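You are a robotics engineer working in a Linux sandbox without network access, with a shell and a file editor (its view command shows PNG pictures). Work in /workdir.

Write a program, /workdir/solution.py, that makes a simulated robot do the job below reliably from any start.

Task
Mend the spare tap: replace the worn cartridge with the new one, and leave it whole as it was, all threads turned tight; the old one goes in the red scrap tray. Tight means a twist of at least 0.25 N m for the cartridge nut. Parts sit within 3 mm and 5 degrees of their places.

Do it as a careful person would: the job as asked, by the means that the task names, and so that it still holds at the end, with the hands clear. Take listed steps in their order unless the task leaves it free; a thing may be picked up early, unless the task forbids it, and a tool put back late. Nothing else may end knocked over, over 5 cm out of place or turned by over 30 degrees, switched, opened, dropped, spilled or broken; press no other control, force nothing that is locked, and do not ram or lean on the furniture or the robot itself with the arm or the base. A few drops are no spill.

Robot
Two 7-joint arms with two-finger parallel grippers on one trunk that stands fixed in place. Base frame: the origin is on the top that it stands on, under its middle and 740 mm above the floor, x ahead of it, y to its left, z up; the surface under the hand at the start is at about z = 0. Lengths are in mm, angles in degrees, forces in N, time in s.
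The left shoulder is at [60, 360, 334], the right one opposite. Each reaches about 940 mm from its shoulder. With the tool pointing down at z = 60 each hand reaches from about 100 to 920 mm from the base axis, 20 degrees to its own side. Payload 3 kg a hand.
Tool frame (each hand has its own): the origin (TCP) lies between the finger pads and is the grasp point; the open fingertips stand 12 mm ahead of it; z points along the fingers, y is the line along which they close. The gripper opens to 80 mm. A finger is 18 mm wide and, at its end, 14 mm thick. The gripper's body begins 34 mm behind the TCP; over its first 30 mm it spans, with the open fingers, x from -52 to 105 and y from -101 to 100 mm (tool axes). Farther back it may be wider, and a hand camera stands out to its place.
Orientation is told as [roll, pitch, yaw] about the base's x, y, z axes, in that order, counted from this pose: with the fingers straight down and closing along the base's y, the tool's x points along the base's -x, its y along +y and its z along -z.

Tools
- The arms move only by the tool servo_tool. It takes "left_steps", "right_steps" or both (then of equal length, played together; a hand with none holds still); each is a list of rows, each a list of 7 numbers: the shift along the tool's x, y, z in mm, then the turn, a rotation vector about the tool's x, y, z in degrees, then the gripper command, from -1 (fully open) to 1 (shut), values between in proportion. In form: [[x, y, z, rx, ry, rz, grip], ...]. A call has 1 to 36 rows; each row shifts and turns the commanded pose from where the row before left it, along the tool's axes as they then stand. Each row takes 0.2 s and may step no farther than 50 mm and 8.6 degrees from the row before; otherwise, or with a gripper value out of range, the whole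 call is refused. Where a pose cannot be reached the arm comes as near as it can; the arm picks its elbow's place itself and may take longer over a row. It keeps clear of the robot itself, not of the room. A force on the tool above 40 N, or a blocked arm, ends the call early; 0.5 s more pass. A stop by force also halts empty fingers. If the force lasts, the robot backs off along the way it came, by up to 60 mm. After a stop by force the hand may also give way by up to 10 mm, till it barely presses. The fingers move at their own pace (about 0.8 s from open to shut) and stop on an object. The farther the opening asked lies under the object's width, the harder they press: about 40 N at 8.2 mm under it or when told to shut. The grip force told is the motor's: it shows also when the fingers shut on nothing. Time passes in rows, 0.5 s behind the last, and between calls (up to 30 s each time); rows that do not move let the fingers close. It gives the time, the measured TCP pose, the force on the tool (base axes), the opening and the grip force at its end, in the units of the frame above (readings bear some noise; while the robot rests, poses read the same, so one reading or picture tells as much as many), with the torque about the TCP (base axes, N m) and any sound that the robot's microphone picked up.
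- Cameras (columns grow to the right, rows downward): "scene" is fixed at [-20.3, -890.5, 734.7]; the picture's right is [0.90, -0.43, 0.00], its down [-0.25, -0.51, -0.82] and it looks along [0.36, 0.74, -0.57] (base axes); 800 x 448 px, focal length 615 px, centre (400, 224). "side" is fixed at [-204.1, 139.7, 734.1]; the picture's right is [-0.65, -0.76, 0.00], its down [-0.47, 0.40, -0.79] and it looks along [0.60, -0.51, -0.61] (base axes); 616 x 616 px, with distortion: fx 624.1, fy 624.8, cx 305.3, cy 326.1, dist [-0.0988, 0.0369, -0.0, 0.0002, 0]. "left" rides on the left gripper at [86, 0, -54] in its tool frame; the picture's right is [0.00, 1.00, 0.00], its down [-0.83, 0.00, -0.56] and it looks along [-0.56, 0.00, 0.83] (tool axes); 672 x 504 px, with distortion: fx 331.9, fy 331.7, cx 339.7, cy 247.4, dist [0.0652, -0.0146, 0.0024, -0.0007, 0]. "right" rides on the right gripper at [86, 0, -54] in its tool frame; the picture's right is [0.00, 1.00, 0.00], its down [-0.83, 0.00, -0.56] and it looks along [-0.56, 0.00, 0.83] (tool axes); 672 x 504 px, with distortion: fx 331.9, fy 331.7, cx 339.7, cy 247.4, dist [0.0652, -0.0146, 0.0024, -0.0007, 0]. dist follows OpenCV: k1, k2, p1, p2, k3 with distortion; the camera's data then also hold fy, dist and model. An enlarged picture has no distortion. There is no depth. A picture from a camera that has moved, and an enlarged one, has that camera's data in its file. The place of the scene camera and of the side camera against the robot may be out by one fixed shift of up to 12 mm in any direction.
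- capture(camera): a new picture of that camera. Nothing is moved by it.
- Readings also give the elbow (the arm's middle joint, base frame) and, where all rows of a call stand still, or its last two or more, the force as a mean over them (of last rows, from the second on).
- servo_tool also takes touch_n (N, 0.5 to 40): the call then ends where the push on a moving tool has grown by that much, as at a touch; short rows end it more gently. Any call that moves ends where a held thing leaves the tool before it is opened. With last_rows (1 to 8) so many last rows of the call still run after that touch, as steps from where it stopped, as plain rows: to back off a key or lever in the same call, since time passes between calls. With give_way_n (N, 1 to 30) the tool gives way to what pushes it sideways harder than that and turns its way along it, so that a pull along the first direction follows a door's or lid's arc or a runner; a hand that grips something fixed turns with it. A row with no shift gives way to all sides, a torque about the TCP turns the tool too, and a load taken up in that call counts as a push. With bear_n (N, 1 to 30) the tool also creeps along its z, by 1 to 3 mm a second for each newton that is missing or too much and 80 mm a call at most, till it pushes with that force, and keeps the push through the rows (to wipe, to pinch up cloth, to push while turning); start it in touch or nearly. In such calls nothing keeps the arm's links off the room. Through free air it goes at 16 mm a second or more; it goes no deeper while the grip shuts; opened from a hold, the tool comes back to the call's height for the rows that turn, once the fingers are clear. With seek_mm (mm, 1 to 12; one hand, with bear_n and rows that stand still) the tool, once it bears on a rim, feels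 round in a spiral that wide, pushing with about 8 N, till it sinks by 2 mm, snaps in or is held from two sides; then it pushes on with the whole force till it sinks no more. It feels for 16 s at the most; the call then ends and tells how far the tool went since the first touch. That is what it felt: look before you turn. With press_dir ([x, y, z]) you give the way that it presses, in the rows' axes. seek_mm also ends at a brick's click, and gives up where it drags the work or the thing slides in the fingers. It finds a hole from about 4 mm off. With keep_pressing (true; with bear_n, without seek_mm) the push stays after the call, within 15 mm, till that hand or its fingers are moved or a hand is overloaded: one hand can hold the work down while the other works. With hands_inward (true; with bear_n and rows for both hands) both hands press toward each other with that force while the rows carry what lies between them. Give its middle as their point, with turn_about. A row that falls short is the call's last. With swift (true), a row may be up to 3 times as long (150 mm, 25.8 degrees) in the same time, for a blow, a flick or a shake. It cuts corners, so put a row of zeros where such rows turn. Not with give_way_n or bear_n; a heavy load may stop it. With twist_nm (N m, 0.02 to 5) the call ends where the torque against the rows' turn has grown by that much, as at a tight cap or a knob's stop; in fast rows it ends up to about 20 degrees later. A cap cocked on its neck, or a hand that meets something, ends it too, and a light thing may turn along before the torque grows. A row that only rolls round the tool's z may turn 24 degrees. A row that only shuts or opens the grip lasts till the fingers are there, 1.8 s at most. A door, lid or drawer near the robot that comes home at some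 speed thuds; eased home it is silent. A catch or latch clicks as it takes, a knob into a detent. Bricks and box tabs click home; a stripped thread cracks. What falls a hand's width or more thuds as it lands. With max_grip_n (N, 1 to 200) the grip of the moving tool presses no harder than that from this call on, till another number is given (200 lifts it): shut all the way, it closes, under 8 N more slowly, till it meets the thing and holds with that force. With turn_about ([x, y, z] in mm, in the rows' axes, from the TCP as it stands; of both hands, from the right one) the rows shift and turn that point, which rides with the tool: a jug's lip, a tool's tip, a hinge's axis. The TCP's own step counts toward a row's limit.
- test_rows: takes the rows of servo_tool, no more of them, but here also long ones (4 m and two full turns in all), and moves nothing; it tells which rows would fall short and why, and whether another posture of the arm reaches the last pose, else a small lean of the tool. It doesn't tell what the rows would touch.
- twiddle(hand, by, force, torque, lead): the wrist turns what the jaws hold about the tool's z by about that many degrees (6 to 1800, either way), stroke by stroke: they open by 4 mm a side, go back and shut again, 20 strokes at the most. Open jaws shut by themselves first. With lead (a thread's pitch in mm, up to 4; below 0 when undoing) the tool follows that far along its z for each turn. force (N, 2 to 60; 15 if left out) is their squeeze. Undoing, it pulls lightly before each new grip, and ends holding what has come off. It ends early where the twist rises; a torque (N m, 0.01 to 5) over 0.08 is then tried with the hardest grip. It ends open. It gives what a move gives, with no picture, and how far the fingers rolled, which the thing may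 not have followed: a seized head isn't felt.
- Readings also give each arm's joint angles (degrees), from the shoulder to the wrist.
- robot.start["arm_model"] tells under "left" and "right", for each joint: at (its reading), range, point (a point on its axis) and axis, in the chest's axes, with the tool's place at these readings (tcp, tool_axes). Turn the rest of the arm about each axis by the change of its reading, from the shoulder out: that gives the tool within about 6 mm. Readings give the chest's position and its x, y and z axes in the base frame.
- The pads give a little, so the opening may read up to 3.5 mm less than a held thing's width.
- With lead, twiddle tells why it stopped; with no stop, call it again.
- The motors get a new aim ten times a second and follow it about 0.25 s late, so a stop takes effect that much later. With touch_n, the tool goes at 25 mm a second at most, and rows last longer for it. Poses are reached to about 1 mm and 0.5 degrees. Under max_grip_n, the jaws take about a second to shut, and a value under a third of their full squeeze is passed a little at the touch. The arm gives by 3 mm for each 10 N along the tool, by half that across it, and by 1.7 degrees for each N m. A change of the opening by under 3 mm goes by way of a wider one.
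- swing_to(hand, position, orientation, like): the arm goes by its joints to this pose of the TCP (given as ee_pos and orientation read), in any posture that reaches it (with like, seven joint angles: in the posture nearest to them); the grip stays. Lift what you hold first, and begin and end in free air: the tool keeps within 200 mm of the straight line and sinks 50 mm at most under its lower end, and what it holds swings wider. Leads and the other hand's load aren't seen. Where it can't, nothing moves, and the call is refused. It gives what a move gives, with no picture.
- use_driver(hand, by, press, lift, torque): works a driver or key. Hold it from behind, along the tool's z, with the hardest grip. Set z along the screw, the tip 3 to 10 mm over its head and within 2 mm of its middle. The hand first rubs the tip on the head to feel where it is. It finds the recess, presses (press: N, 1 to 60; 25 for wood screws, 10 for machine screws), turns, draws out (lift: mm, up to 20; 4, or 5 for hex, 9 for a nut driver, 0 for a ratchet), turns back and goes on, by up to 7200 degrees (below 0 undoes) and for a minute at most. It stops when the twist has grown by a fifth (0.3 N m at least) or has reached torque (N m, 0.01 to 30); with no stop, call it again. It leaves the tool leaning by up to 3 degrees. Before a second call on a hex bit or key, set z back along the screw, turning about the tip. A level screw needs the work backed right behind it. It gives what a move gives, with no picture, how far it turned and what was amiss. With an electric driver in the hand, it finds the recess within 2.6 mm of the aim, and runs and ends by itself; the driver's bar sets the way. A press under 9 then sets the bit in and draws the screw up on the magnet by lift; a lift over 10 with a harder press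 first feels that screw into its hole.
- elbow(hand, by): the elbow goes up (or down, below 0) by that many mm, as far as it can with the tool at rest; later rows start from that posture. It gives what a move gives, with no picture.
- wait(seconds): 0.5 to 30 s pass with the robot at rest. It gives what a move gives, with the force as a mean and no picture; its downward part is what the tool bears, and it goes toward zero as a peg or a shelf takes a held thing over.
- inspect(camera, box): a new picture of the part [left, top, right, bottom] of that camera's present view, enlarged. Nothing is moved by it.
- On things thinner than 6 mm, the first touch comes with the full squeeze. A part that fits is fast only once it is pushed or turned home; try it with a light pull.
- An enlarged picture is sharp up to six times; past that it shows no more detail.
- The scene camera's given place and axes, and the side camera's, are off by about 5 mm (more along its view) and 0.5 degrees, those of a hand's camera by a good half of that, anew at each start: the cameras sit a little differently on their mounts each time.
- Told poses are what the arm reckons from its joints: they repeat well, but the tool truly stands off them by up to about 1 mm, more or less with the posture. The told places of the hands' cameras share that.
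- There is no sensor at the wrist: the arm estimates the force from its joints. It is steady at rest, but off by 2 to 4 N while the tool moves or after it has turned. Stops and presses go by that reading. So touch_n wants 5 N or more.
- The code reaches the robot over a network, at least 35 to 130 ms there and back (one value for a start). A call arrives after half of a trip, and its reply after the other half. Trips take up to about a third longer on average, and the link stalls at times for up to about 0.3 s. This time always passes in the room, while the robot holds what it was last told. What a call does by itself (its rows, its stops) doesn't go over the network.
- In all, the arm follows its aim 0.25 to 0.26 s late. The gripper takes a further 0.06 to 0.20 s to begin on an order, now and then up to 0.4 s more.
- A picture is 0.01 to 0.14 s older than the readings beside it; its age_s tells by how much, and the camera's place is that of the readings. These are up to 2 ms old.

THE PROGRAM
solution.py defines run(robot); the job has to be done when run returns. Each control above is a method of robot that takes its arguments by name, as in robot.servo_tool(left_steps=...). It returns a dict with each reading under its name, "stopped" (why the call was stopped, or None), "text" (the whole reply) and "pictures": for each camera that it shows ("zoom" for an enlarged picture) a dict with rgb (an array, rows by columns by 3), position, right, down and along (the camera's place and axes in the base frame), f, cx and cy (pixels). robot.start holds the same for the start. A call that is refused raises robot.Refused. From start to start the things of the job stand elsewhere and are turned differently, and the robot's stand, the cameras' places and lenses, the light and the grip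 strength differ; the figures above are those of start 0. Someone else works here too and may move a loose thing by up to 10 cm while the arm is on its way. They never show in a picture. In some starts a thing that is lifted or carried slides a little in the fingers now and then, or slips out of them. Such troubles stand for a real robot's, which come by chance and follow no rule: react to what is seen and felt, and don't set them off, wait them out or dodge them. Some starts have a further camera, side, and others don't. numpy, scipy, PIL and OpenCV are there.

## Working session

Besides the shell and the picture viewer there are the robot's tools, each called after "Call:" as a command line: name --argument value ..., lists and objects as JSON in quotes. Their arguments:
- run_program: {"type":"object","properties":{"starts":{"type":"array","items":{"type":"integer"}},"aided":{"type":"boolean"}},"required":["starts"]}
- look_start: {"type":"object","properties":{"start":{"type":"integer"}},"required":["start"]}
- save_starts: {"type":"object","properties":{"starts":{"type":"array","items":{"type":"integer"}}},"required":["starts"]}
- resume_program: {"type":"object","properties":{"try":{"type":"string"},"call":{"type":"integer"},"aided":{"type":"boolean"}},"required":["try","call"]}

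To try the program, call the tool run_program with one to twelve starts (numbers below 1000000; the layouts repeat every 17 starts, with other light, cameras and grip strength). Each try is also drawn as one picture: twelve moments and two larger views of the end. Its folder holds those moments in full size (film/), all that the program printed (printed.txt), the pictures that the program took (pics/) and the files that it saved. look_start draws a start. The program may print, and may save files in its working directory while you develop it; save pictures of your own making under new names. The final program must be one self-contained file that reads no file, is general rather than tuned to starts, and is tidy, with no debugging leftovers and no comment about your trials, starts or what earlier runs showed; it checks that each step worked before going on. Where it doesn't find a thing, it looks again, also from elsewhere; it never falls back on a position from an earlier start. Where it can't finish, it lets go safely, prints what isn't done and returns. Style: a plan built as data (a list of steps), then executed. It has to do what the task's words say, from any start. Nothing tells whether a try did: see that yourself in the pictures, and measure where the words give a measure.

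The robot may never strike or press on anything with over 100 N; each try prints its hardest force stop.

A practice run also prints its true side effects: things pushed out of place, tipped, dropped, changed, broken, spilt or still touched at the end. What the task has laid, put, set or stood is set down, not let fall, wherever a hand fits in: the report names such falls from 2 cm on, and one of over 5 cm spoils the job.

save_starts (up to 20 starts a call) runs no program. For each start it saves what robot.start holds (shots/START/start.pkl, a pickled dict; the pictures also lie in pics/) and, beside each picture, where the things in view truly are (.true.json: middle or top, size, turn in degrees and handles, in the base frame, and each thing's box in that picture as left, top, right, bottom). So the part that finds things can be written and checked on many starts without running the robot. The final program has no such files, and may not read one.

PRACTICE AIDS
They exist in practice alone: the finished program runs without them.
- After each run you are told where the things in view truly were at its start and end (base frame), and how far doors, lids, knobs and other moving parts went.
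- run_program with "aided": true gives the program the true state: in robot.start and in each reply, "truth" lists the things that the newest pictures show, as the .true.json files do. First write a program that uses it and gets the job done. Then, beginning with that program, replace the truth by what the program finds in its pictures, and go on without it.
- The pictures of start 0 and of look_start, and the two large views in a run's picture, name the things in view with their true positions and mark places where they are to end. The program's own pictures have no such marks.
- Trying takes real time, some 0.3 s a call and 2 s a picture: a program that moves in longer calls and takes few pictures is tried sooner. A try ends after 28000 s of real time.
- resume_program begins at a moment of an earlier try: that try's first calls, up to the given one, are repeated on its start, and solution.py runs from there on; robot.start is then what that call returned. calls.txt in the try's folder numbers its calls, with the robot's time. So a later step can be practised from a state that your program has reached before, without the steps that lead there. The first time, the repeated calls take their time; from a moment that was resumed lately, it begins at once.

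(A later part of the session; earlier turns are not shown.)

View /workdir/my/scene_a.png

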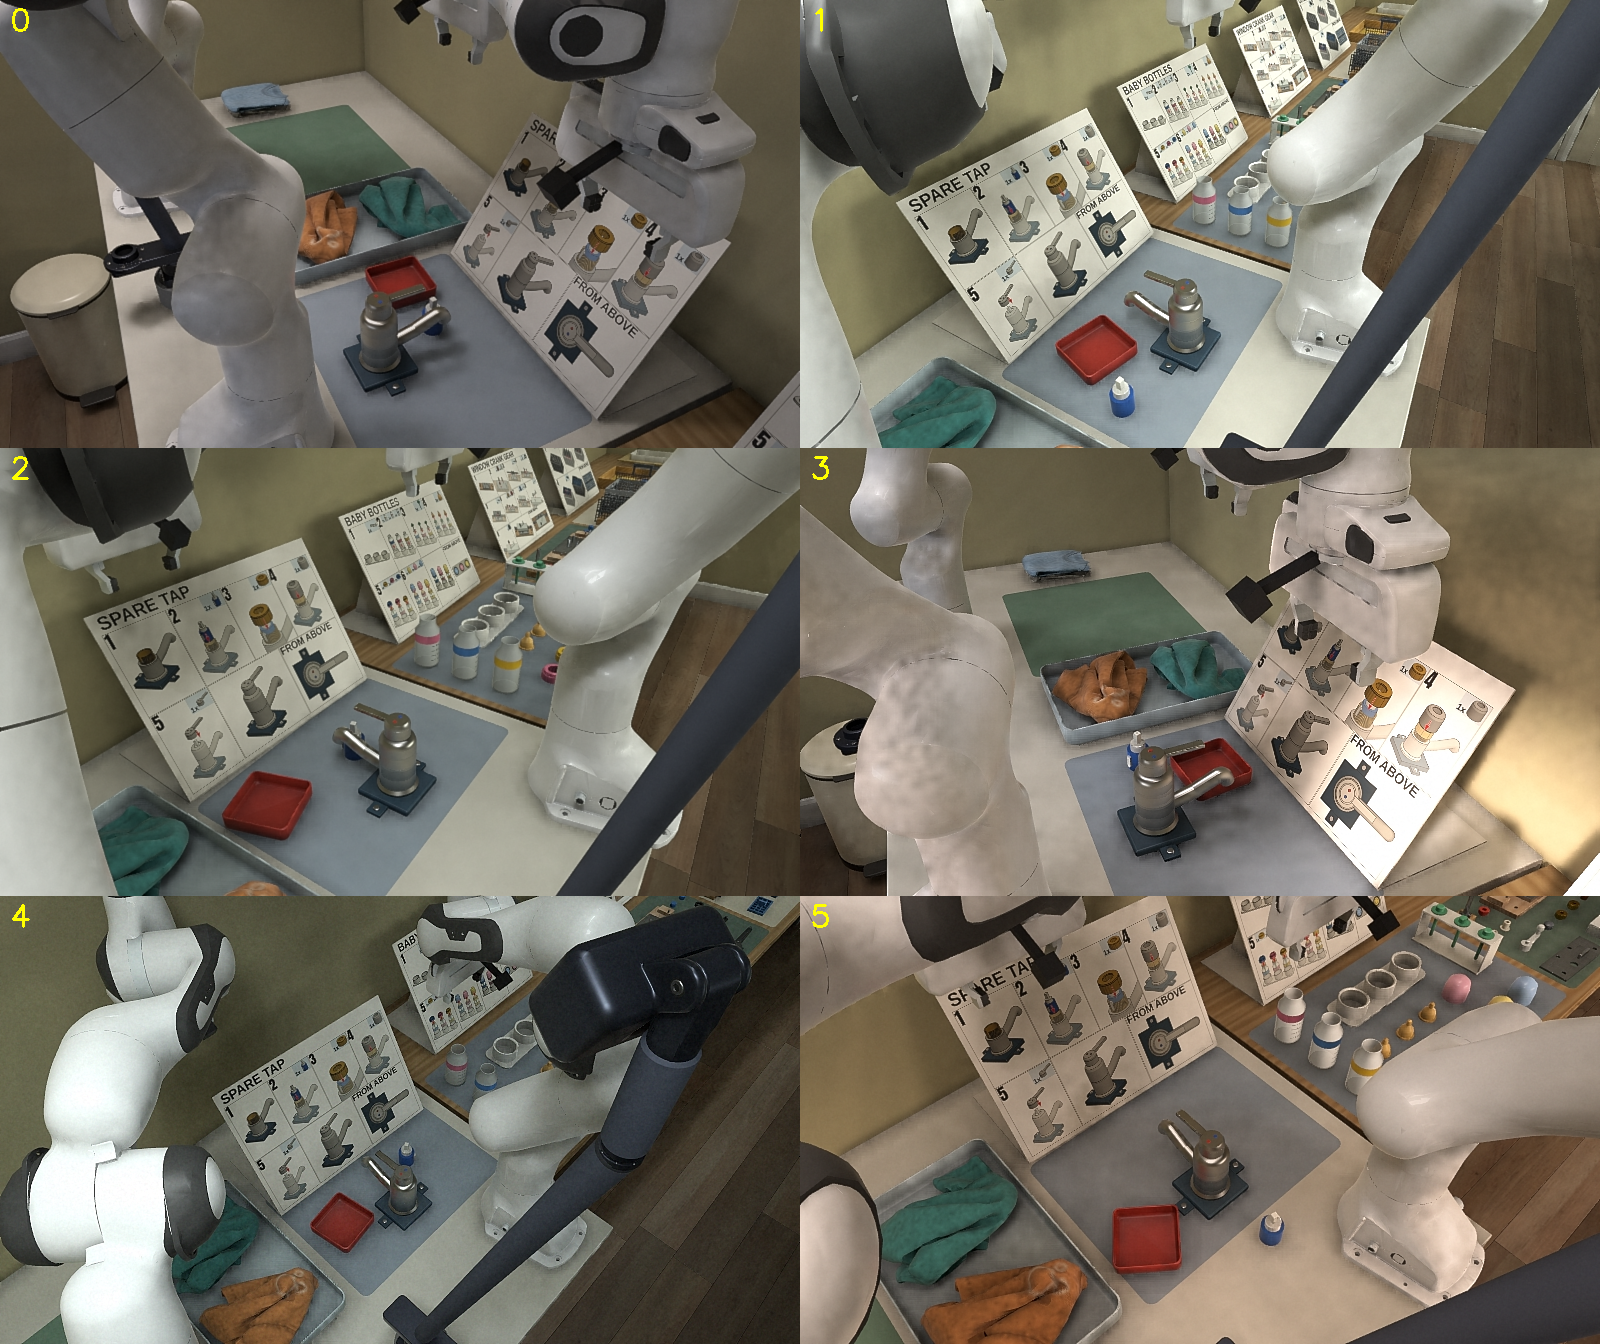

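View /workdir/my/scene_c.png

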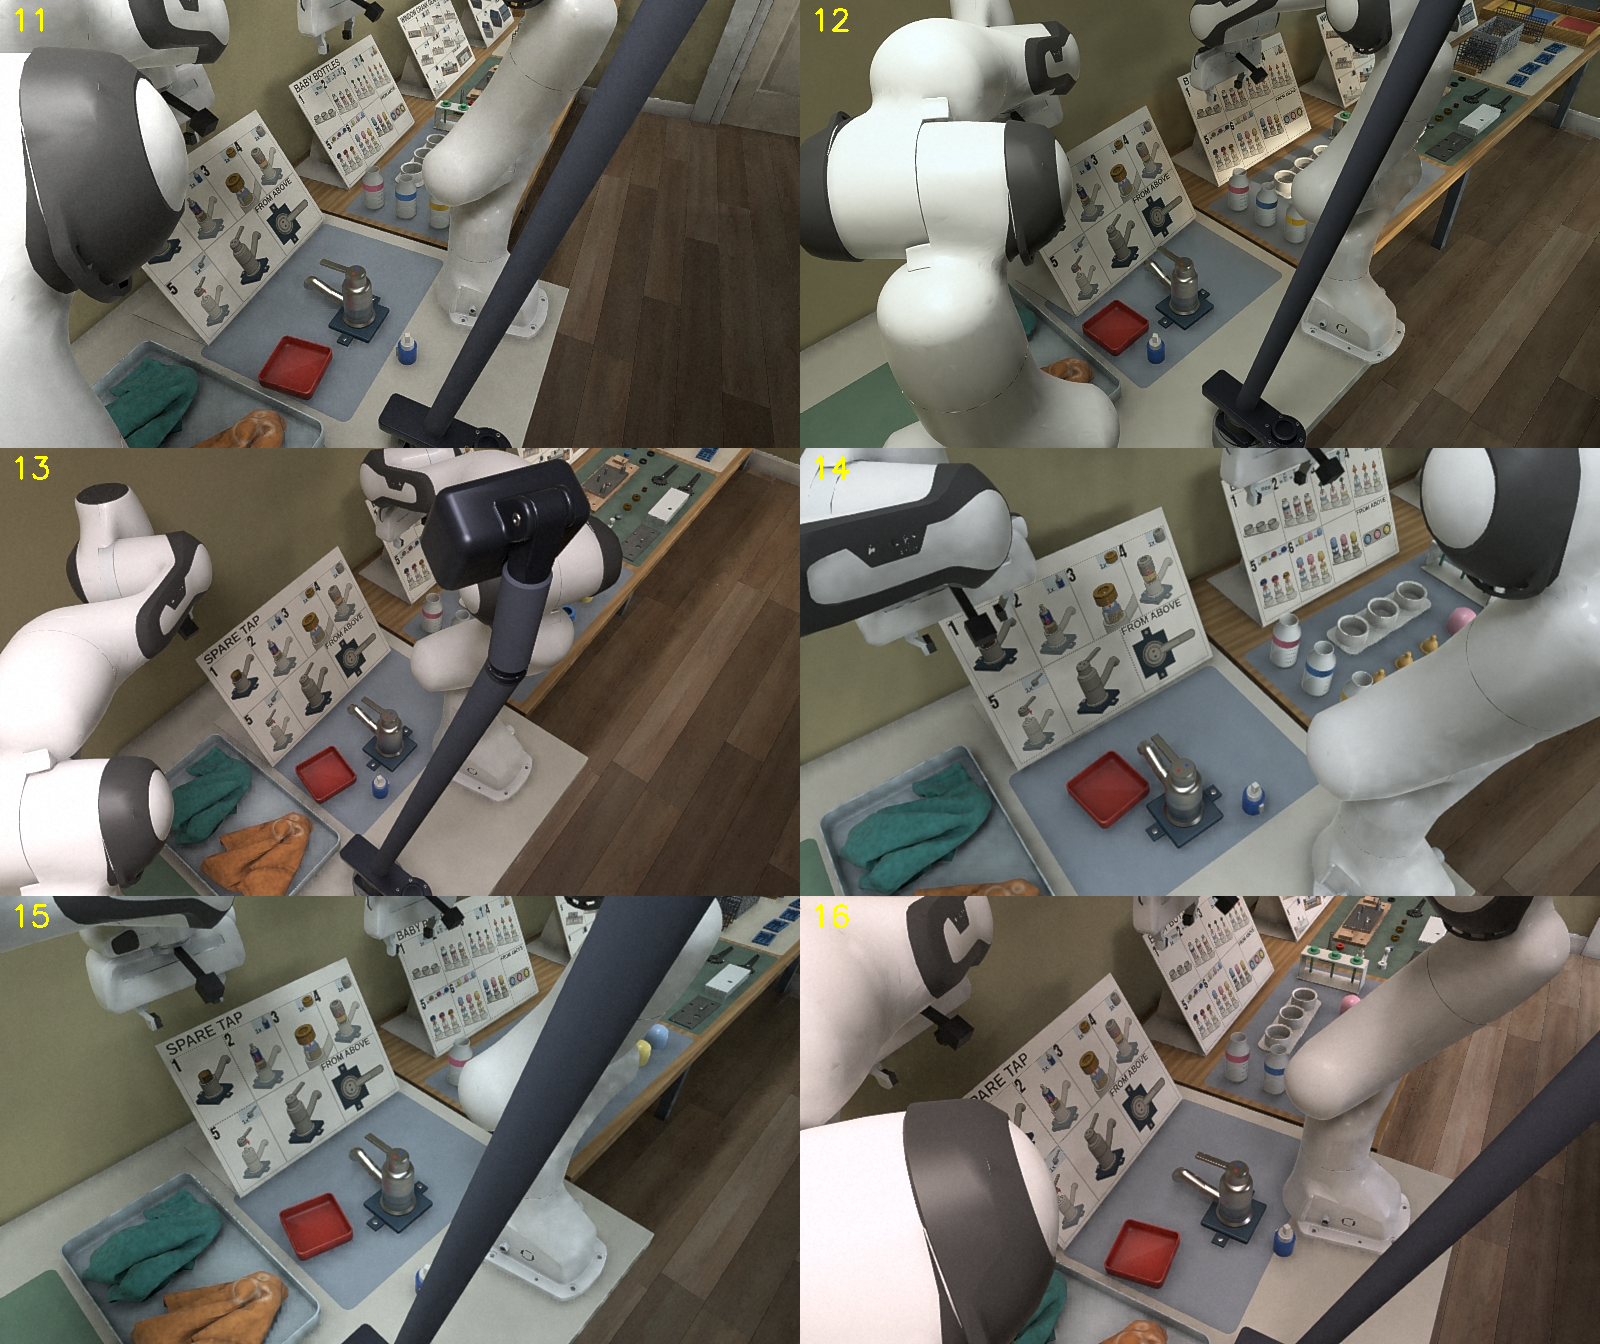

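```bash
cd /workdir; mkdir -p dev; cat > dev/lib0.py <<'EOF'
import math, pickle, json
import numpy as np, cv2
from scipy.spatial.transform import Rotation as Rot
DOWN = np.diag([-1.0, 1.0, -1.0])
def frame(rpy): return Rot.from_euler('xyz', rpy, degrees=True).as_matrix() @ DOWN
def rpy_of(R): return Rot.from_matrix(R @ DOWN).as_euler('xyz', degrees=True)
class Arm:
    def __init__(s, robot, hand):
        s.robot, s.hand = robot, hand
        s.take(robot.start)
        s.grip = 1 - s.width / 40 if s.r[hand+'_grasp_force']<3 else 1
    def take(s, r):
        s.r = r; h = s.hand
        s.p = np.array(r[h+'_ee_pos'], float); s.R = frame(r[h+'_orientation']); s.width = r[h+'_width']
        s.force = np.array(r[h+'_contact_force']); s.torque = np.array(r[h+'_ft_torque']); s.q=r[h+'_joint angles']
        return r
    def log(s, tag):
        r=s.r;h=s.hand
        extra=[l for l in r['text'].split('\n') if not l.startswith(('left_','right_','chest','clock'))]
        print(tag, 't',r['clock'], 'p', r[h+'_ee_pos'], 'o', r[h+'_orientation'], 'F', r[h+'_contact_force'], 'T', r[h+'_ft_torque'], 'w', s.width, 'g', r[h+'_grasp_force'], 'q', s.q, 'stop', r['stopped'], extra)
    def rows(s, p, R, mm=40, deg=8, p0=None, R0=None):
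        p0 = s.p if p0 is None else p0; R0 = s.R if R0 is None else R0
        p=np.array(p,float)
        rv = Rot.from_matrix(R0.T @ R).as_rotvec()
        n = max(1, math.ceil(np.linalg.norm(p-p0)/mm), math.ceil(np.degrees(np.linalg.norm(rv))/deg))
        out = []
        for i in range(n):
            Ri = R0 @ Rot.from_rotvec(rv*i/n).as_matrix()
            out.append([*map(float,Ri.T @ (p-p0)/n), *map(float,np.degrees(rv)/n), s.grip])
        return out
    def servo(s, rows, **kw):
        for i in range(0, len(rows), 36):
            r = s.take(s.robot.servo_tool(**{s.hand+'_steps': rows[i:i+36]}, **kw))
            if r['stopped']: break
        return r
    def go(s, p, rpy=None, mm=40, deg=8, tag='go', **kw):
        R = s.R if rpy is None else frame(rpy)
        r=s.servo(s.rows(p, R, mm, deg), **kw); s.log(tag); return r
    def jaw(s, w, **kw):
        s.grip = float(np.clip(1 - w/40, -1, 1))
        r=s.servo([[0,0,0,0,0,0,s.grip]], **kw); s.log('jaw'); return r
    def test(s,p,rpy):
        R=frame(rpy)
        row=[*map(float,s.R.T@(np.array(p)-s.p)),*map(float,Rot.from_matrix(s.R.T@R).as_rotvec(degrees=True)),s.grip]
        r=s.robot.test_rows(**{s.hand+'_steps':[row]})
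        print('test',p,rpy,{k:v for k,v in r.items() if k!='pictures'})
        return r
    def swing(s,p,rpy,**kw):
        r=s.take(s.robot.swing_to(hand=s.hand,position=list(map(float,p)),orientation=list(map(float,rpy)),**kw)); s.log('swing'); return r
    def twiddle(s,**kw):
        r=s.take(s.robot.twiddle(hand=s.hand,**kw)); s.log('twiddle %s'%kw); return r
def save(name, pic):
    cv2.imwrite(name+'.png', pic['rgb'][:,:,::-1]); pickle.dump(dict(pic), open(name+'.pkl','wb'))
def project(pic, P):
    d = np.atleast_2d(P) - pic['position']
    x, y, z = d @ pic['right'], d @ pic['down'], d @ pic['along']
    x, y = x/z, y/z
    if 'dist' in pic:
        k1,k2,p1,p2,k3 = pic['dist']; r2 = x*x+y*y; g = 1+r2*(k1+r2*(k2+r2*k3))
        x, y = x*g+2*p1*x*y+p2*(r2+2*x*x), y*g+p1*(r2+2*y*y)+2*p2*x*y
    return np.stack([pic['f']*x+pic['cx'], pic.get('fy',pic['f'])*y+pic['cy']], -1)
def zoom(robot, cam, P, half, name, pic=None):
    pic = pic or robot.capture(camera=cam)['pictures'][cam]
    u,v = project(pic, np.array(P,float))[0]
    h = half*pic['f']/((np.array(P)-pic['position'])@pic['along'])
    H,W=pic['rgb'].shape[:2]
    r = robot.inspect(camera=cam, box=[int(max(0,u-h)),int(max(0,v-h)),int(min(W,u+h)),int(min(H,v+h))])
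    save(name, r['pictures']['zoom']); return r
def truth(r):
    t=r.get('truth')
    if isinstance(t,dict): t=t.get('things',t)
    return {o['name']:o for o in (t or [])}
EOF
cat > dev/e1.py <<'EOF'
def run(robot):
    L=Arm(robot,'left'); Rr=Arm(robot,'right')
    print(robot.start.get('truth'))
    print([a for a in dir(robot) if not a.startswith('_')])
    T=truth(robot.start)
    tap=np.array(T['tap dome']['centre']); c=np.array(T['new cartridge']['centre'])
    r=robot.inspect(camera='scene',box=[90,100,360,370]); save('leaf',r['pictures']['zoom']); print(r['text'], {k:v for k,v in r['pictures']['zoom'].items() if k!='rgb'}, r['pictures']['zoom']['rgb'].shape)
    L.go([tap[0]+100,tap[1],330],[0,0,0])
    print(list(L.r['pictures']), type(L.r['pictures']))
    L.go([tap[0]+130,tap[1],260],[0,-25,0])
    pic=robot.capture(camera='left')['pictures']['left']; save('leaf2',pic)
    for i,(a,b) in enumerate([(60,40),(330,40),(60,230),(330,230)]):
        r=robot.inspect(camera='left',box=[a,b,a+290,b+210]); save('leafz%d'%i,r['pictures']['zoom'])
    L.go([tap[0]-20,tap[1],190],[0,0,0])
    zoom(robot,'left',[tap[0]+20,tap[1],100],70,'tap0')
    L.go([tap[0],tap[1]+40,190],[0,0,-90])
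    zoom(robot,'left',[tap[0]+20,tap[1],100],70,'tap1')
    L.go([c[0],c[1],190],[0,0,-90])
    L.go([c[0],c[1]+30,95],[0,0,-90])
    zoom(robot,'left',[c[0],c[1],40],45,'c0')
    L.go([c[0]-50,c[1],160],[0,0,0])
    zoom(robot,'left',[c[0],c[1],40],45,'c1')
    zoom(robot,'scene',[c[0],c[1],40],55,'c2')
    zoom(robot,'scene',[tap[0]+20,tap[1],70],100,'tap2')
EOF
cat dev/lib0.py dev/e1.py > solution.py
```

```text
(no output)
```

Call:
run_program --starts '[1]' --aided true

```text
start 1: the program crashed; ended at 0 s after 2 calls; force stops 0; side effects: none; picture: runs/002_start1/film.png
truly, at the start (base frame, mm): new cartridge middle [255.0, -49.0, 33.0], turned -4.0 degrees; tap dome middle [235.0, -200.0, 84.0], turned -90.0 degrees; spare tap lever middle [263.0, -200.0, 121.0], turned -90.0 degrees; red scrap tray top [354.0, -112.0, 4.0], turned 164.0 degrees; leaflet middle [557.0, -234.0, 133.0], turned -91.0 degrees; pink baby bottle middle [390.0, -551.0, 53.0], turned -105.0 degrees; blue baby bottle middle [300.0, -551.0, 53.0], turned -80.0 degrees; yellow baby bottle middle [210.0, -551.0, 53.0], turned -70.0 degrees; scrap tray middle [354.0, -112.0, 13.0], turned -16.0 degrees; leaflet middle [574.0, -786.0, 133.0], turned -90.0 degrees; bottle nipple middle [235.0, -651.0, 19.0], turned -90.0 degrees
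truly, at the end (base frame, mm): new cartridge middle [255.0, -49.0, 33.0], turned -4.0 degrees; tap dome middle [235.0, -200.0, 84.0], turned -90.0 degrees; spare tap lever middle [263.0, -200.0, 121.0], turned -90.0 degrees; red scrap tray top [354.0, -112.0, 4.0], turned 164.0 degrees; leaflet middle [557.0, -234.0, 133.0], turned -91.0 degrees; pink baby bottle middle [390.0, -551.0, 53.0], turned -105.0 degrees; blue baby bottle middle [300.0, -551.0, 53.0], turned -80.0 degrees; yellow baby bottle middle [210.0, -551.0, 53.0], turned -70.0 degrees; scrap tray middle [354.0, -112.0, 13.0], turned -16.0 degrees; leaflet middle [574.0, -786.0, 133.0], turned -90.0 degrees; bottle nipple middle [235.0, -651.0, 19.0], turned -90.0 degrees
-90.0, 'tilt': 0, 'foot_top_z': [62.0, 106.0]}, {'name': 'spare tap lever', 'centre': [263.0, -200.0, 121.0], 'size': [38.0, 93.0, 25.0], 'yaw': -90.0, 'tilt': 0, 'foot_top_z': [108.0, 133.0]}, {'name': 'red scrap tray', 'top': [354.0, -112.0, 4.0], 'size': [90.0, 90.0], 'yaw': 164.0}, {'name': 'leaflet', 'centre': [557.0, -234.0, 133.0], 'size': [420.0, 193.0, 265.0], 'yaw': -91.0, 'tilt': 0, 'foot_top_z': [0.0, 265.0]}, {'name': 'pink baby bottle', 'centre': [390.0, -551.0, 53.0], 'size': [52.0, 52.0, 105.0], 'yaw': -105.0, 'tilt': 0, 'foot_top_z': [0.0, 105.0]}, {'name': 'blue baby bottle', 'centre': [300.0, -551.0, 53.0], 'size': [52.0, 52.0, 105.0], 'yaw': -80.0, 'tilt': 0, 'foot_top_z': [0.0, 105.0]}, {'name': 'yellow baby bottle', 'centre': [210.0, -551.0, 53.0], 'size': [52.0, 52.0, 105.0], 'yaw': -70.0, 'tilt': 0, 'foot_top_z': [0.0, 105.0]}, {'name': 'scrap tray', 'centre': [354.0, -112.0, 13.0], 'size': [100.0, 100.0, 25.0], 'yaw': -16.0, 'tilt': 0, 'foot_top_z': [0.0, 25.0]}, {'name': 'leaflet', 'centre': [574.0, -786.0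, 133.0], 'size': [420.0, 193.0, 265.0], 'yaw': -90.0, 'tilt': 0, 'foot_top_z': [0.0, 265.0]}, {'name': 'bottle nipple', 'centre': [235.0, -651.0, 19.0], 'size': [34.0, 34.0, 37.0], 'yaw': -90.0, 'tilt': 0, 'foot_top_z': [0.0, 37.0]}]
['Refused', 'start']
1.66 times; it has an f, cx and cy of its own {'position': array([-62. , 304. , 659.2]), 'right': array([-0.8769, -0.4807,  0.    ]), 'down': array([-0.2707,  0.4938, -0.8264]), 'along': array([ 0.3973, -0.7246, -0.5631]), 'f': 832.6, 'cx': 663.7, 'cy': 205.7, 'age_s': 0.034} (448, 800, 3)
Traceback (most recent call last):
  File "solution.py", line 80, in run
    L.go([tap[0]+100,tap[1],330],[0,0,0])
    ~~~~^^^^^^^^^^^^^^^^^^^^^^^^^^^^^^^^^
  File "solution.py", line 38, in go
    r=s.servo(s.rows(p, R, mm, deg), **kw); s.log(tag); return r
  File "solution.py", line 33, in servo
    r = s.take(s.robot.servo_tool(**{s.hand+'_steps': rows[i:i+36]}, **kw))
               ~~~~~~~~~~~~~~~~~~^^^^^^^^^^^^^^^^^^^^^^^^^^^^^^^^^^^^^^^^^
Refused: -1.0025 is not a number from -1 to 1
```

```bash
cd /workdir; sed -i "s|s.grip = 1 - s.width / 40 if|s.grip = max(-1,1 - s.width / 40) if|" dev/lib0.py; sed -i "/print(robot.start.get/d" dev/e1.py; cat dev/lib0.py dev/e1.py > solution.py
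```

```text
(no output)
```

Call:
run_program --starts '[1]' --aided true

```text
start 1: the program ran to its end; ended at 15 s after 25 calls; force stops 0; side effects: none; picture: runs/003_start1/film.png
truly, at the start (base frame, mm): new cartridge middle [255.0, -49.0, 33.0], turned -4.0 degrees; tap dome middle [235.0, -200.0, 84.0], turned -90.0 degrees; spare tap lever middle [263.0, -200.0, 121.0], turned -90.0 degrees; red scrap tray top [354.0, -112.0, 4.0], turned 164.0 degrees; leaflet middle [557.0, -234.0, 133.0], turned -91.0 degrees; pink baby bottle middle [390.0, -551.0, 53.0], turned -105.0 degrees; blue baby bottle middle [300.0, -551.0, 53.0], turned -80.0 degrees; yellow baby bottle middle [210.0, -551.0, 53.0], turned -70.0 degrees; scrap tray middle [354.0, -112.0, 13.0], turned -16.0 degrees; leaflet middle [574.0, -786.0, 133.0], turned -90.0 degrees; bottle nipple middle [235.0, -651.0, 19.0], turned -90.0 degrees
truly, at the end (base frame, mm): new cartridge middle [255.0, -49.0, 33.0], turned -4.0 degrees; tap dome middle [235.0, -200.0, 84.0], turned -90.0 degrees; spare tap lever middle [263.0, -200.0, 121.0], turned -90.0 degrees; red scrap tray top [354.0, -112.0, 4.0], turned 164.0 degrees; scrap tray middle [354.0, -112.0, 13.0], turned -16.0 degrees; orange baby t-shirt middle [265.0, 159.0, 23.0], its own corners (two of the hem, then the upper outer ends) [[268.0, 144.0, 9.0], [275.0, 162.0, 5.0], [207.0, 219.0, 5.0], [345.0, 164.0, 5.0]], the middle of its top edge [253.0, 59.0, 6.0], 29% lying open; laundry tray middle [355.0, 145.0, 18.0], turned -90.0 degrees; teal baby t-shirt middle [439.0, 148.0, 25.0], its own corners (two of the hem, then the upper outer ends) [[490.0, 208.0, 6.0], [484.0, 183.0, 5.0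], [523.0, 130.0, 9.0], [423.0, 186.0, 10.0]], the middle of its top edge [391.0, 142.0, 9.0], 29% lying open; pink baby bottle middle [390.0, -551.0, 53.0], turned -105.0 degrees; blue baby bottle middle [300.0, -551.0, 53.0], turned -80.0 degrees; leaflet middle [557.0, -234.0, 133.0], turned -91.0 degrees; yellow baby bottle middle [210.0, -551.0, 53.0], turned -70.0 degrees; leaflet middle [574.0, -786.0, 133.0], turned -90.0 degrees; bottle nipple middle [235.0, -651.0, 19.0], turned -90.0 degrees
['Refused', 'start']
1.66 times; it has an f, cx and cy of its own {'position': array([-62. , 304. , 659.2]), 'right': array([-0.8769, -0.4807,  0.    ]), 'down': array([-0.2707,  0.4938, -0.8264]), 'along': array([ 0.3973, -0.7246, -0.5631]), 'f': 832.6, 'cx': 663.7, 'cy': 205.7, 'age_s': 0.034} (448, 800, 3)
go t 1.9 p [334.3, -200.3, 330.4] o [0.0, -0.1, 0.1] F [-1.9, 0.7, 0.3] T [-0.01, -0.18, 0.01] w 80.1 g 0.1 q [55.4, 13.3, 9.3, 101.5, -2.5, 65.3, 65.7] stop None ["left joints allow a turn about the tool's z of: [280.0, -50.0]"]
[] <class 'dict'>
go t 3.2 p [365.5, -199.8, 260.0] o [-0.1, -25.1, 0.1] F [-2.9, -0.3, 1.2] T [0.03, -0.24, 0.13] w 80.1 g 0.1 q [62.1, 15.6, 3.8, 112.2, -33.8, 46.4, 88.1] stop None ["left joints allow a turn about the tool's z of: [300.0, -30.0]"]
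go t 5.3 p [214.4, -199.5, 190.3] o [-0.1, 0.2, -0.3] F [-1.6, 0.2, -0.7] T [-0.12, -0.28, -0.04] w 80.1 g 0.0 q [59.7, 16.4, 15.2, 119.9, -5.8, 44.3, 78.2] stop None ["left joints allow a turn about the tool's z of: [40.0, -40.0]"]
go t 8.5 p [235.4, -159.7, 190.2] o [0.1, 0.1, -90.2] F [-3.5, -1.0, -2.2] T [0.04, -0.18, 0.04] w 80.1 g 0.0 q [45.3, 12.6, 26.3, 126.7, -8.5, 42.4, -12.8] stop None ["left joints allow a turn about the tool's z of: [230.0, -130.0]"]
go t 9.9 p [254.2, -48.8, 190.5] o [0.2, 0.0, -89.9] F [-3.3, -1.7, -0.1] T [0.0, -0.08, -0.07] w 80.1 g 0.0 q [39.5, -3.1, 25.3, 145.6, 1.9, 37.1, -26.7] stop None ["left joints allow a turn about the tool's z of: [180.0, -140.0]"]
go t 11.1 p [253.9, -19.0, 94.7] o [-0.3, 0.0, -90.0] F [-5.3, -0.6, -1.0] T [-0.07, -0.36, 0.12] w 80.1 g 0.1 q [38.7, 9.3, 22.2, 151.2, -9.3, 20.6, -20.5] stop None ["left joints allow a turn about the tool's z of: [230.0, -150.0]"]
go t 14.2 p [205.4, -49.5, 160.3] o [0.0, -0.2, 0.1] F [-1.4, 0.6, -1.2] T [-0.02, -0.27, -0.19] w 80.1 g 0.1 q [47.1, -1.4, 23.5, 149.8, 0.6, 31.3, 70.2] stop None ["left joints allow a turn about the tool's z of: [270.0, -40.0]"]
```

```bash
cd /workdir; ls runs/003_start1 runs/003_start1/*/; cat runs/003_start1/calls.txt; cat > dev/mont.py <<'EOF'
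import sys,cv2,numpy as np
def mont(out,files,cols=2,rot=False,w=None):
    ims=[cv2.imread(f) if isinstance(f,str) else f for f in files]
    if rot: ims=[cv2.rotate(i,cv2.ROTATE_180) for i in ims]
    if w: ims=[cv2.resize(i,(w,int(i.shape[0]*w/i.shape[1])),interpolation=cv2.INTER_AREA) for i in ims]
    H=max(i.shape[0] for i in ims);W=max(i.shape[1] for i in ims)
    rows=-(-len(ims)//cols)
    M=np.zeros((rows*H,cols*W,3),np.uint8)
    for k,i in enumerate(ims):
        y,x=k//cols*H,k%cols*W
        M[y:y+i.shape[0],x:x+i.shape[1]]=i
        if isinstance(files[k],str): cv2.putText(M,'/'.join(files[k].replace('/pics','').split('/')[-2:])[:-4],(x+4,y+14),0,0.45,(0,255,255),1)
    cv2.imwrite(out,M)
if __name__=='__main__':
    import argparse
    a=argparse.ArgumentParser();a.add_argument('out');a.add_argument('files',nargs='+');a.add_argument('-c',type=int,default=2);a.add_argument('-r',action='store_true');a.add_argument('-w',type=int)
    a=a.parse_args();mont(a.out,a.files,a.c,a.r,a.w)
EOF
R=runs/003_start1; python3 dev/mont.py my/m1.png $R/leafz3.png $R/leafz2.png $R/leafz1.png $R/leafz0.png -r; python3 dev/mont.py my/m2.png $R/tap?.png $R/c?.png -c 2
```

```text
runs/003_start1:
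c0.pkl
c0.png
c1.pkl
c1.png
c2.pkl
c2.png
calls.txt
film
film.png
leaf.pkl
leaf.png
leaf2.pkl
leaf2.png
leafz0.pkl
leafz0.png
leafz1.pkl
leafz1.png
leafz2.pkl
leafz2.png
leafz3.pkl
leafz3.png
pics
printed.txt
solution.py
tap0.pkl
tap0.png
tap1.pkl
tap1.png
tap2.pkl
tap2.png

runs/003_start1/film/:
00_0s.png
01_0s.png
02_5s.png
03_5s.png
04_11s.png
05_11s.png
06_14s.png
07_14s.png
08_15s.png
09_15s.png
10_15s.png
11_15s.png

runs/003_start1/pics/:
000_left.json
000_left.png
000_right.json
000_right.png
000_scene.json
000_scene.png
000_side.json
000_side.png
001_zoom.json
001_zoom.png
004_left.json
004_left.png
005_zoom.json
005_zoom.png
006_zoom.json
006_zoom.png
007_zoom.json
007_zoom.png
008_zoom.json
008_zoom.png
011_left.json
011_left.png
012_zoom.json
012_zoom.png
014_left.json
014_left.png
015_zoom.json
015_zoom.png
019_left.json
019_left.png
020_zoom.json
020_zoom.png
022_left.json
022_left.png
023_zoom.json
023_zoom.png
024_scene.json
024_scene.png
025_zoom.json
025_zoom.png
026_scene.json
026_scene.png
027_zoom.json
027_zoom.png
1 0.1 s inspect
2 1.9 s servo_tool
3 3.2 s servo_tool
4 3.3 s capture
5 3.4 s inspect
6 3.5 s inspect
7 3.5 s inspect
8 3.6 s inspect
9 5.3 s servo_tool
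10 5.4 s capture
11 5.5 s inspect
12 8.5 s servo_tool
13 8.5 s capture
14 8.6 s inspect
15 9.9 s servo_tool
16 11.1 s servo_tool
17 11.2 s capture
18 11.2 s inspect
19 14.2 s servo_tool
20 14.3 s capture
21 14.4 s inspect
22 14.4 s capture
23 14.5 s inspect
24 14.6 s capture
25 14.7 s inspect
```

View /workdir/my/m1.png

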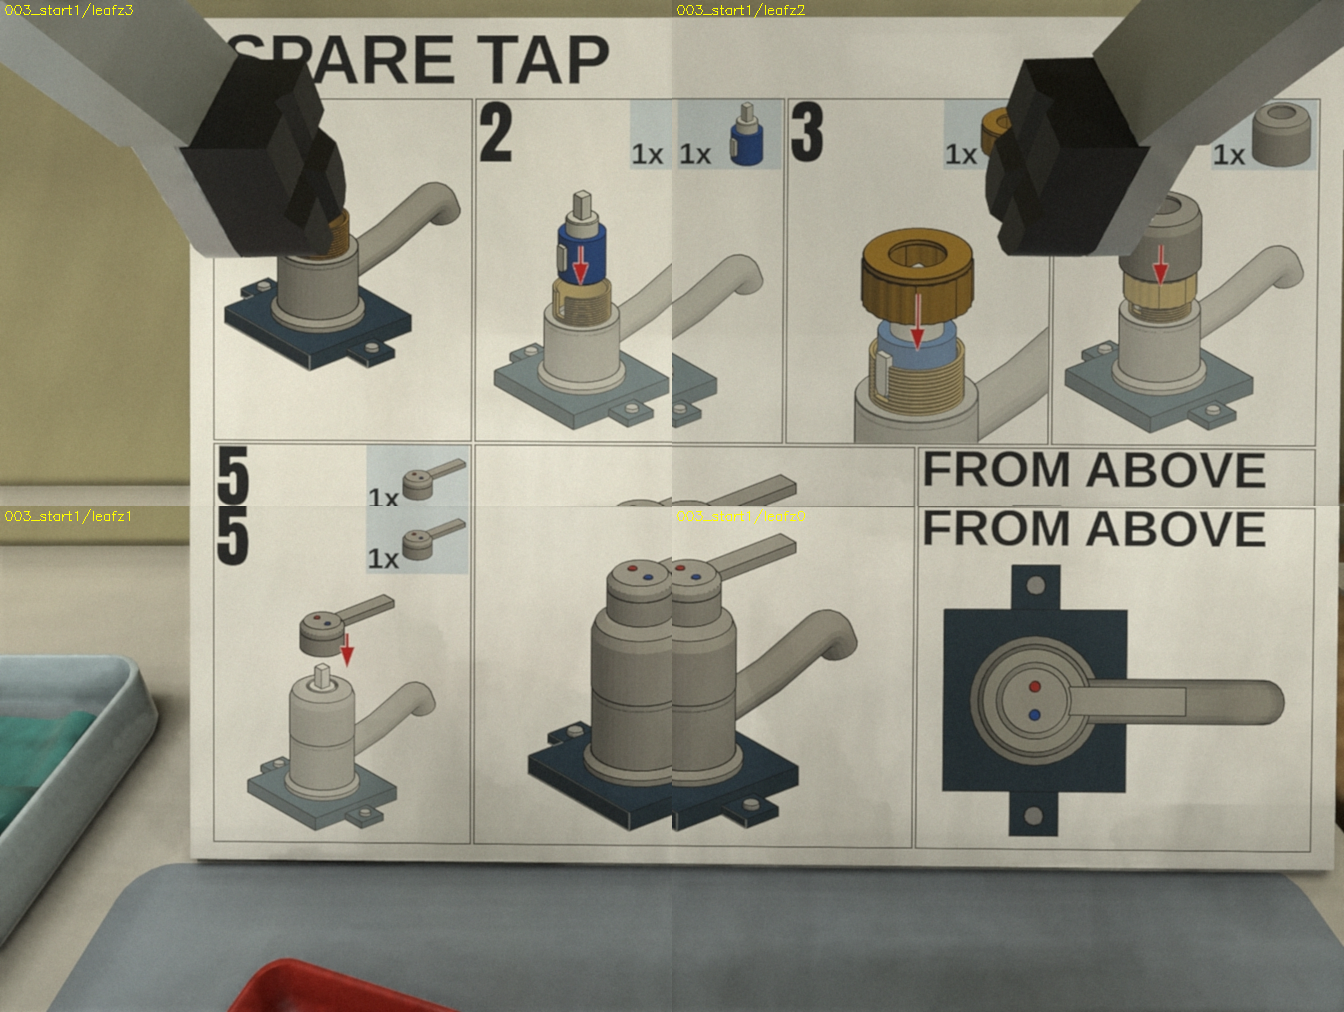

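View /workdir/my/m2.png

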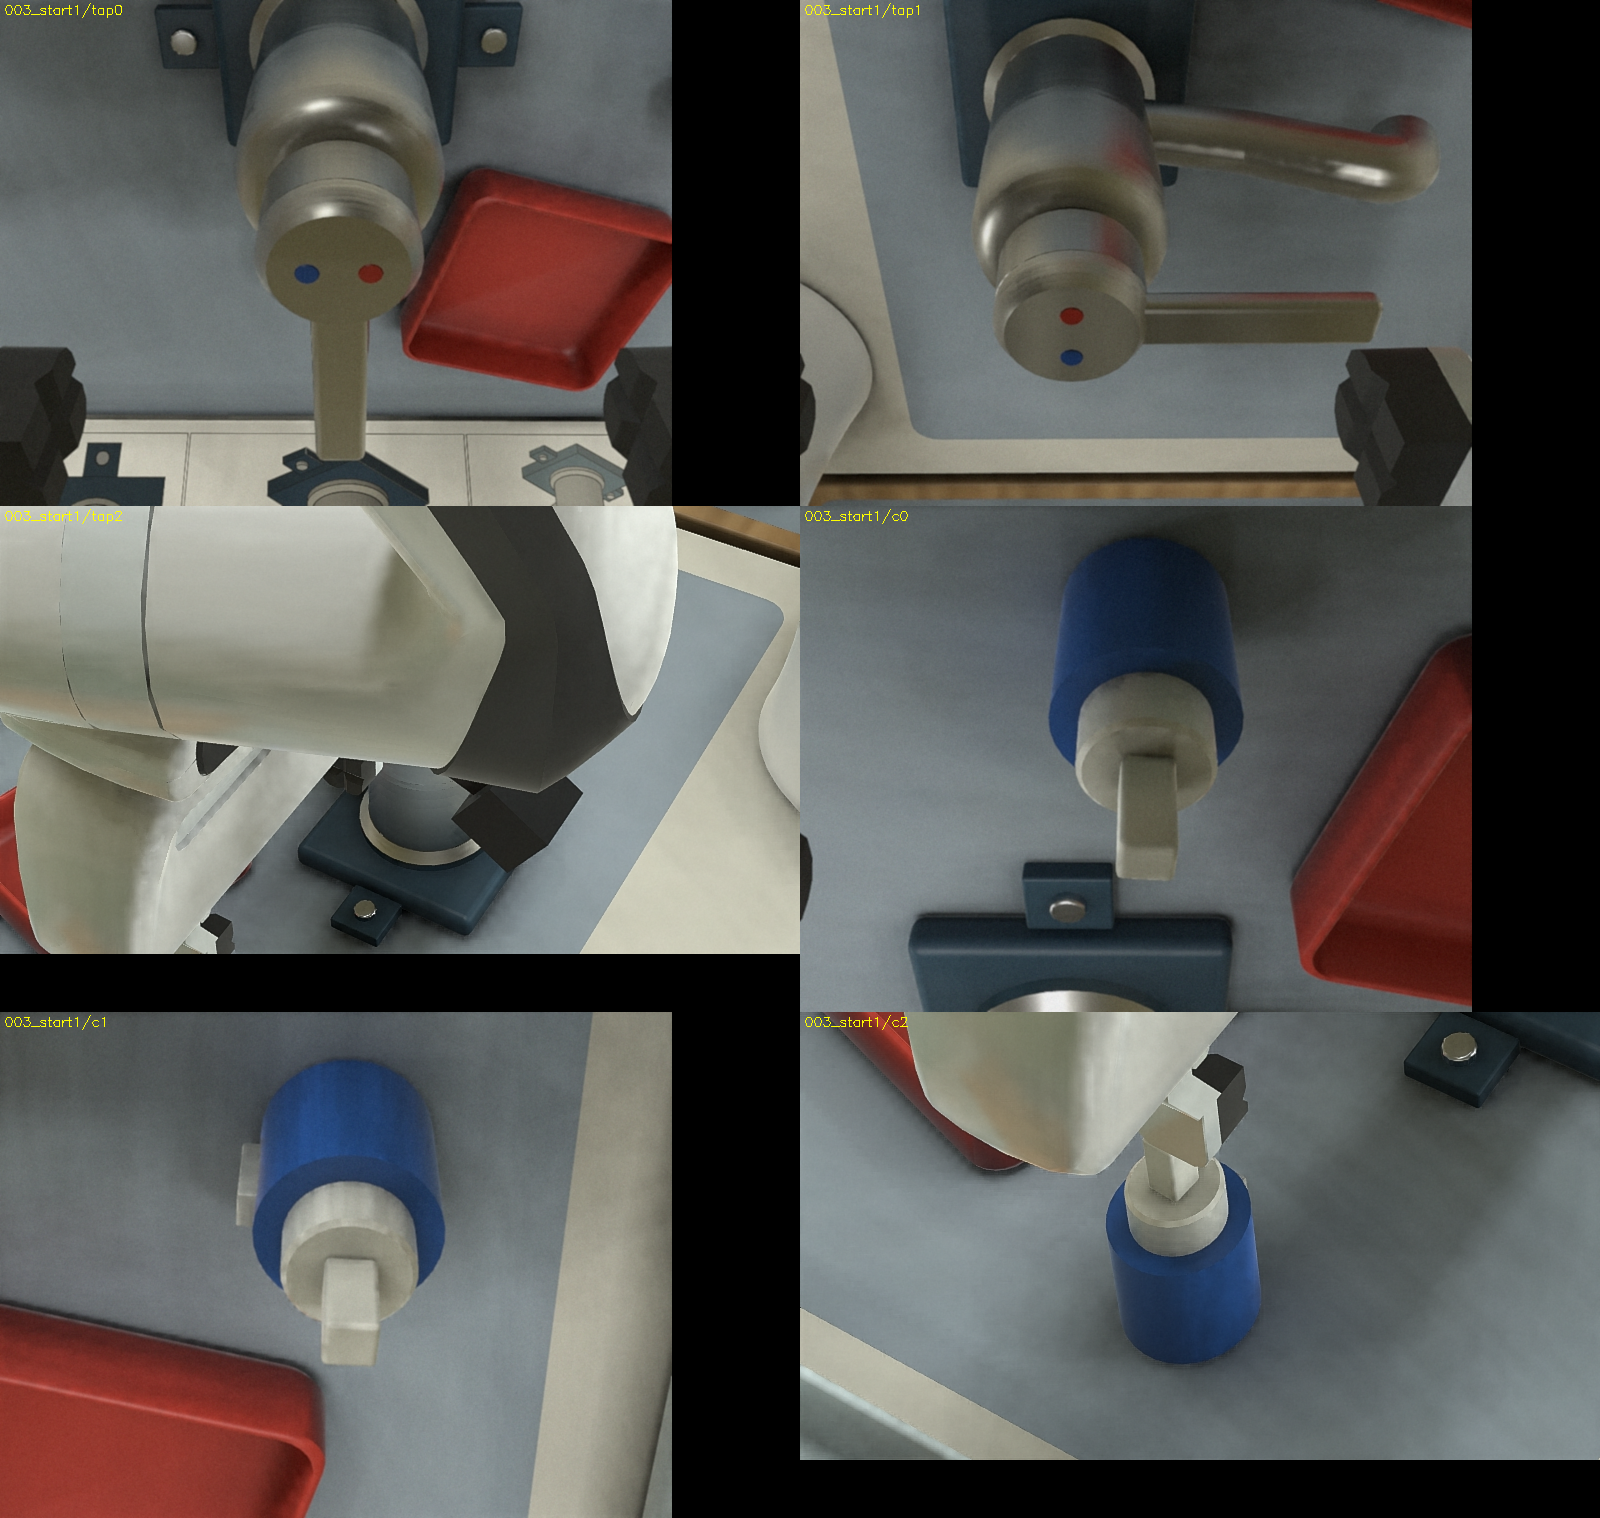

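```bash
cd /workdir; cat > dev/e2.py <<'EOF'
def tr(robot):
    r=robot.capture(camera='right')
    for n,o in truth(r).items():
        if any(w in n for w in ['tap','cart','nut']): print('   ',o)
    return r['pictures']['right']
def run(robot):
    L=Arm(robot,'left'); Rr=Arm(robot,'right')
    T=truth(robot.start)
    tap=np.array(T['tap dome']['centre']); x,y=tap[:2]
    Rr.go([380,-400,300],[0,0,0])
    Rr.swing([370,-370,260],[0,-35,128])
    Rr.go([350,-350,160],[0,-35,128])
    L.go([x,y,330],[0,0,0])
    L.go([x,y,170],[0,0,0])
    L.jaw(56)
    L.go([x,y,123],[0,0,0],mm=15)
    L.go([x,y,123],[0,0,0],mm=15)
    zoom(robot,'right',[x,y,110],70,'a0',tr(robot))
    L.jaw(0,max_grip_n=30)
    for z in (125,128,132,138,150,175):
        L.go([x,y,z],[0,0,0],mm=3)
    zoom(robot,'right',[x,y,120],70,'a1',tr(robot))
    zoom(robot,'left',[x,y,120],50,'a2')
    L.go([x-70,y+130,175],[0,0,0])
    L.go([x-80,y+130,40],[0,0,0])
    L.go([x-80,y+130,10],[0,0,0],mm=2,touch_n=6)
    zoom(robot,'left',[x-80,y+130,20],50,'a3')
    L.jaw(75)
    L.go([x-80,y+130,150],[0,0,0])
    zoom(robot,'left',[x-80,y+130,20],50,'a4')
    L.go([x,y,150],[0,0,0])
    zoom(robot,'left',[x,y,100],45,'a5')
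    L.go([x,y,92],[0,0,0],mm=15)
    L.go([x,y,92],[0,0,0],mm=15)
    L.jaw(0,max_grip_n=30)
    for z in (94,96,98):
        L.go([x,y,z],[0,0,0],mm=1,touch_n=15)
    zoom(robot,'right',[x,y,100],70,'a6',tr(robot))
EOF
cat dev/lib0.py dev/e2.py > solution.py
```

```text
(no output)
```

Call:
run_program --starts '[1]' --aided true

```text
start 1: the program ran to its end; ended at 41 s after 41 calls; force stops 0; side effects: tp dome is still touched; picture: runs/004_start1/film.png
truly, at the start (base frame, mm): new cartridge middle [255.0, -49.0, 33.0], turned -4.0 degrees; tap dome middle [235.0, -200.0, 84.0], turned -90.0 degrees; spare tap lever middle [263.0, -200.0, 121.0], turned -90.0 degrees; red scrap tray top [354.0, -112.0, 4.0], turned 164.0 degrees; leaflet middle [557.0, -234.0, 133.0], turned -91.0 degrees; pink baby bottle middle [390.0, -551.0, 53.0], turned -105.0 degrees; blue baby bottle middle [300.0, -551.0, 53.0], turned -80.0 degrees; yellow baby bottle middle [210.0, -551.0, 53.0], turned -70.0 degrees; scrap tray middle [354.0, -112.0, 13.0], turned -16.0 degrees; leaflet middle [574.0, -786.0, 133.0], turned -90.0 degrees; bottle nipple middle [235.0, -651.0, 19.0], turned -90.0 degrees
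truly, at the end (base frame, mm): new cartridge middle [255.0, -49.0, 33.0], turned -4.0 degrees; cartridge nut middle [235.0, -200.0, 85.0], turned -90.0 degrees; tap dome middle [236.0, -199.0, 90.0], turned -90.0 degrees; spare tap lever middle [183.0, -71.0, 13.0], turned -90.0 degrees; worn cartridge middle [233.0, -200.0, 91.0], turned -90.0 degrees; red scrap tray top [354.0, -112.0, 4.0], turned 164.0 degrees; scrap tray middle [354.0, -112.0, 13.0], turned -16.0 degrees; pink baby bottle middle [390.0, -551.0, 53.0], turned -105.0 degrees; blue baby bottle middle [300.0, -551.0, 53.0], turned -80.0 degrees; leaflet middle [557.0, -234.0, 133.0], turned -91.0 degrees; yellow baby bottle middle [210.0, -551.0, 53.0], turned -70.0 degrees; bottle nipple middle [235.0, -651.0, 19.0], turned -90.0 degrees; orange baby t-shirt middle [265.0, 159.0, 23.0], its own corners (two of the hem, then the upper outer ends) [[268.0, 144.0, 9.0], [275.0, 162.0, 5.0], [207.0, 219.0, 5.0], [345.0, 164.0, 5.0]], the middle of its top edge [253.0, 59.0, 6.0], 29% lying open; laundry tray middle [355.0, 145.0, 18.0], turned -90.0 degrees; pink bottle collar middle [140.0, -636.0, 10.0], turned -90.0 degrees; teal baby t-shirt middle [439.0, 148.0, 25.0], its own corners (two of the hem, then the upper outer ends) [[490.0, 208.0, 6.0], [484.0, 183.0, 5.0], [523.0, 130.0, 9.0], [423.0, 186.0, 10.0]], the middle of its top edge [391.0, 142.0, 9.0], 29% lying open
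7, -0.04] w 75.6 g 0.0 q [59.0, 1.3, 18.3, 148.6, -0.8, 30.3, 78.1] stop None ["left joints allow a turn about the tool's z of: [280.0, -40.0]"]
go t 33.7 p [235.1, -200.0, 149.5] o [0.5, 0.2, 0.1] F [0.0, 1.8, -2.8] T [-0.2, 0.05, 0.01] w 75.6 g 0.0 q [58.1, 21.9, 14.8, 118.8, -8.4, 40.8, 78.3] stop None ["left joints allow a turn about the tool's z of: [320.0, -50.0]"]
go t 35.3 p [235.1, -200.8, 92.4] o [-0.6, 0.0, 0.1] F [0.5, 1.0, -0.6] T [-0.07, 0.04, 0.13] w 75.6 g 0.0 q [59.3, 28.3, 13.0, 119.3, -11.0, 32.9, 80.2] stop None ["left joints allow a turn about the tool's z of: [320.0, -70.0]"]
go t 36.0 p [235.1, -200.0, 92.6] o [-0.2, 0.2, 0.1] F [0.2, 1.0, -1.2] T [-0.01, -0.2, 0.05] w 75.6 g 0.0 q [59.2, 28.3, 13.2, 119.2, -10.8, 33.5, 80.0] stop None ["left joints allow a turn about the tool's z of: [320.0, -70.0]"]
jaw t 37.4 p [234.9, -199.8, 91.7] o [0.0, -0.1, -0.3] F [-0.5, 1.7, -2.1] T [-0.1, -0.18, -0.02] w 54.3 g 28.4 q [59.5, 28.4, 12.9, 119.1, -11.3, 33.6, 80.1] stop None ["left joints allow a turn about the tool's z of: [320.0, -70.0]", 'heard: pop']
go t 38.6 p [234.7, -200.2, 95.1] o [-0.1, -0.1, 0.2] F [1.4, 0.1, -0.3] T [-0.07, 0.21, 0.04] w 54.3 g 27.6 q [59.5, 28.0, 12.9, 119.1, -11.1, 33.9, 80.5] stop None ["left joints allow a turn about the tool's z of: [320.0, -70.0]"]
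go t 39.4 p [234.7, -200.0, 95.6] o [0.0, -0.1, 0.2] F [-0.2, -0.2, 0.6] T [0.1, -0.1, -0.03] w 54.3 g 28.2 q [59.5, 27.9, 13.0, 119.1, -11.0, 34.0, 80.4] stop None ["left joints allow a turn about the tool's z of: [320.0, -70.0]"]
go t 40.5 p [235.3, -199.8, 97.2] o [0.4, 0.1, -0.3] F [-0.7, -0.4, -2.8] T [-0.05, -0.02, 0.0] w 54.3 g 27.8 q [59.3, 27.9, 13.2, 118.8, -10.8, 34.9, 79.7] stop None ["left joints allow a turn about the tool's z of: [320.0, -70.0]"]
    {'name': 'new cartridge', 'centre': [255.0, -49.0, 33.0], 'size': [35.0, 38.0, 66.0], 'yaw': -4.0, 'tilt': 0, 'foot_top_z': [0.0, 66.0]}
    {'name': 'cartridge nut', 'centre': [235.0, -200.0, 85.0], 'size': [48.0, 48.0, 23.0], 'yaw': -90.0, 'tilt': 0, 'foot_top_z': [74.0, 97.0]}
    {'name': 'tap dome', 'centre': [236.0, -199.0, 90.0], 'size': [55.0, 55.0, 44.0], 'yaw': -90.0, 'tilt': 1, 'foot_top_z': [68.0, 112.0]}
    {'name': 'spare tap lever', 'centre': [183.0, -71.0, 13.0], 'size': [38.0, 93.0, 25.0], 'yaw': -90.0, 'tilt': 0, 'foot_top_z': [0.0, 25.0]}
    {'name': 'worn cartridge', 'centre': [233.0, -200.0, 91.0], 'size': [35.0, 38.0, 66.0], 'yaw': -90.0, 'tilt': 0, 'foot_top_z': [58.0, 124.0]}
```

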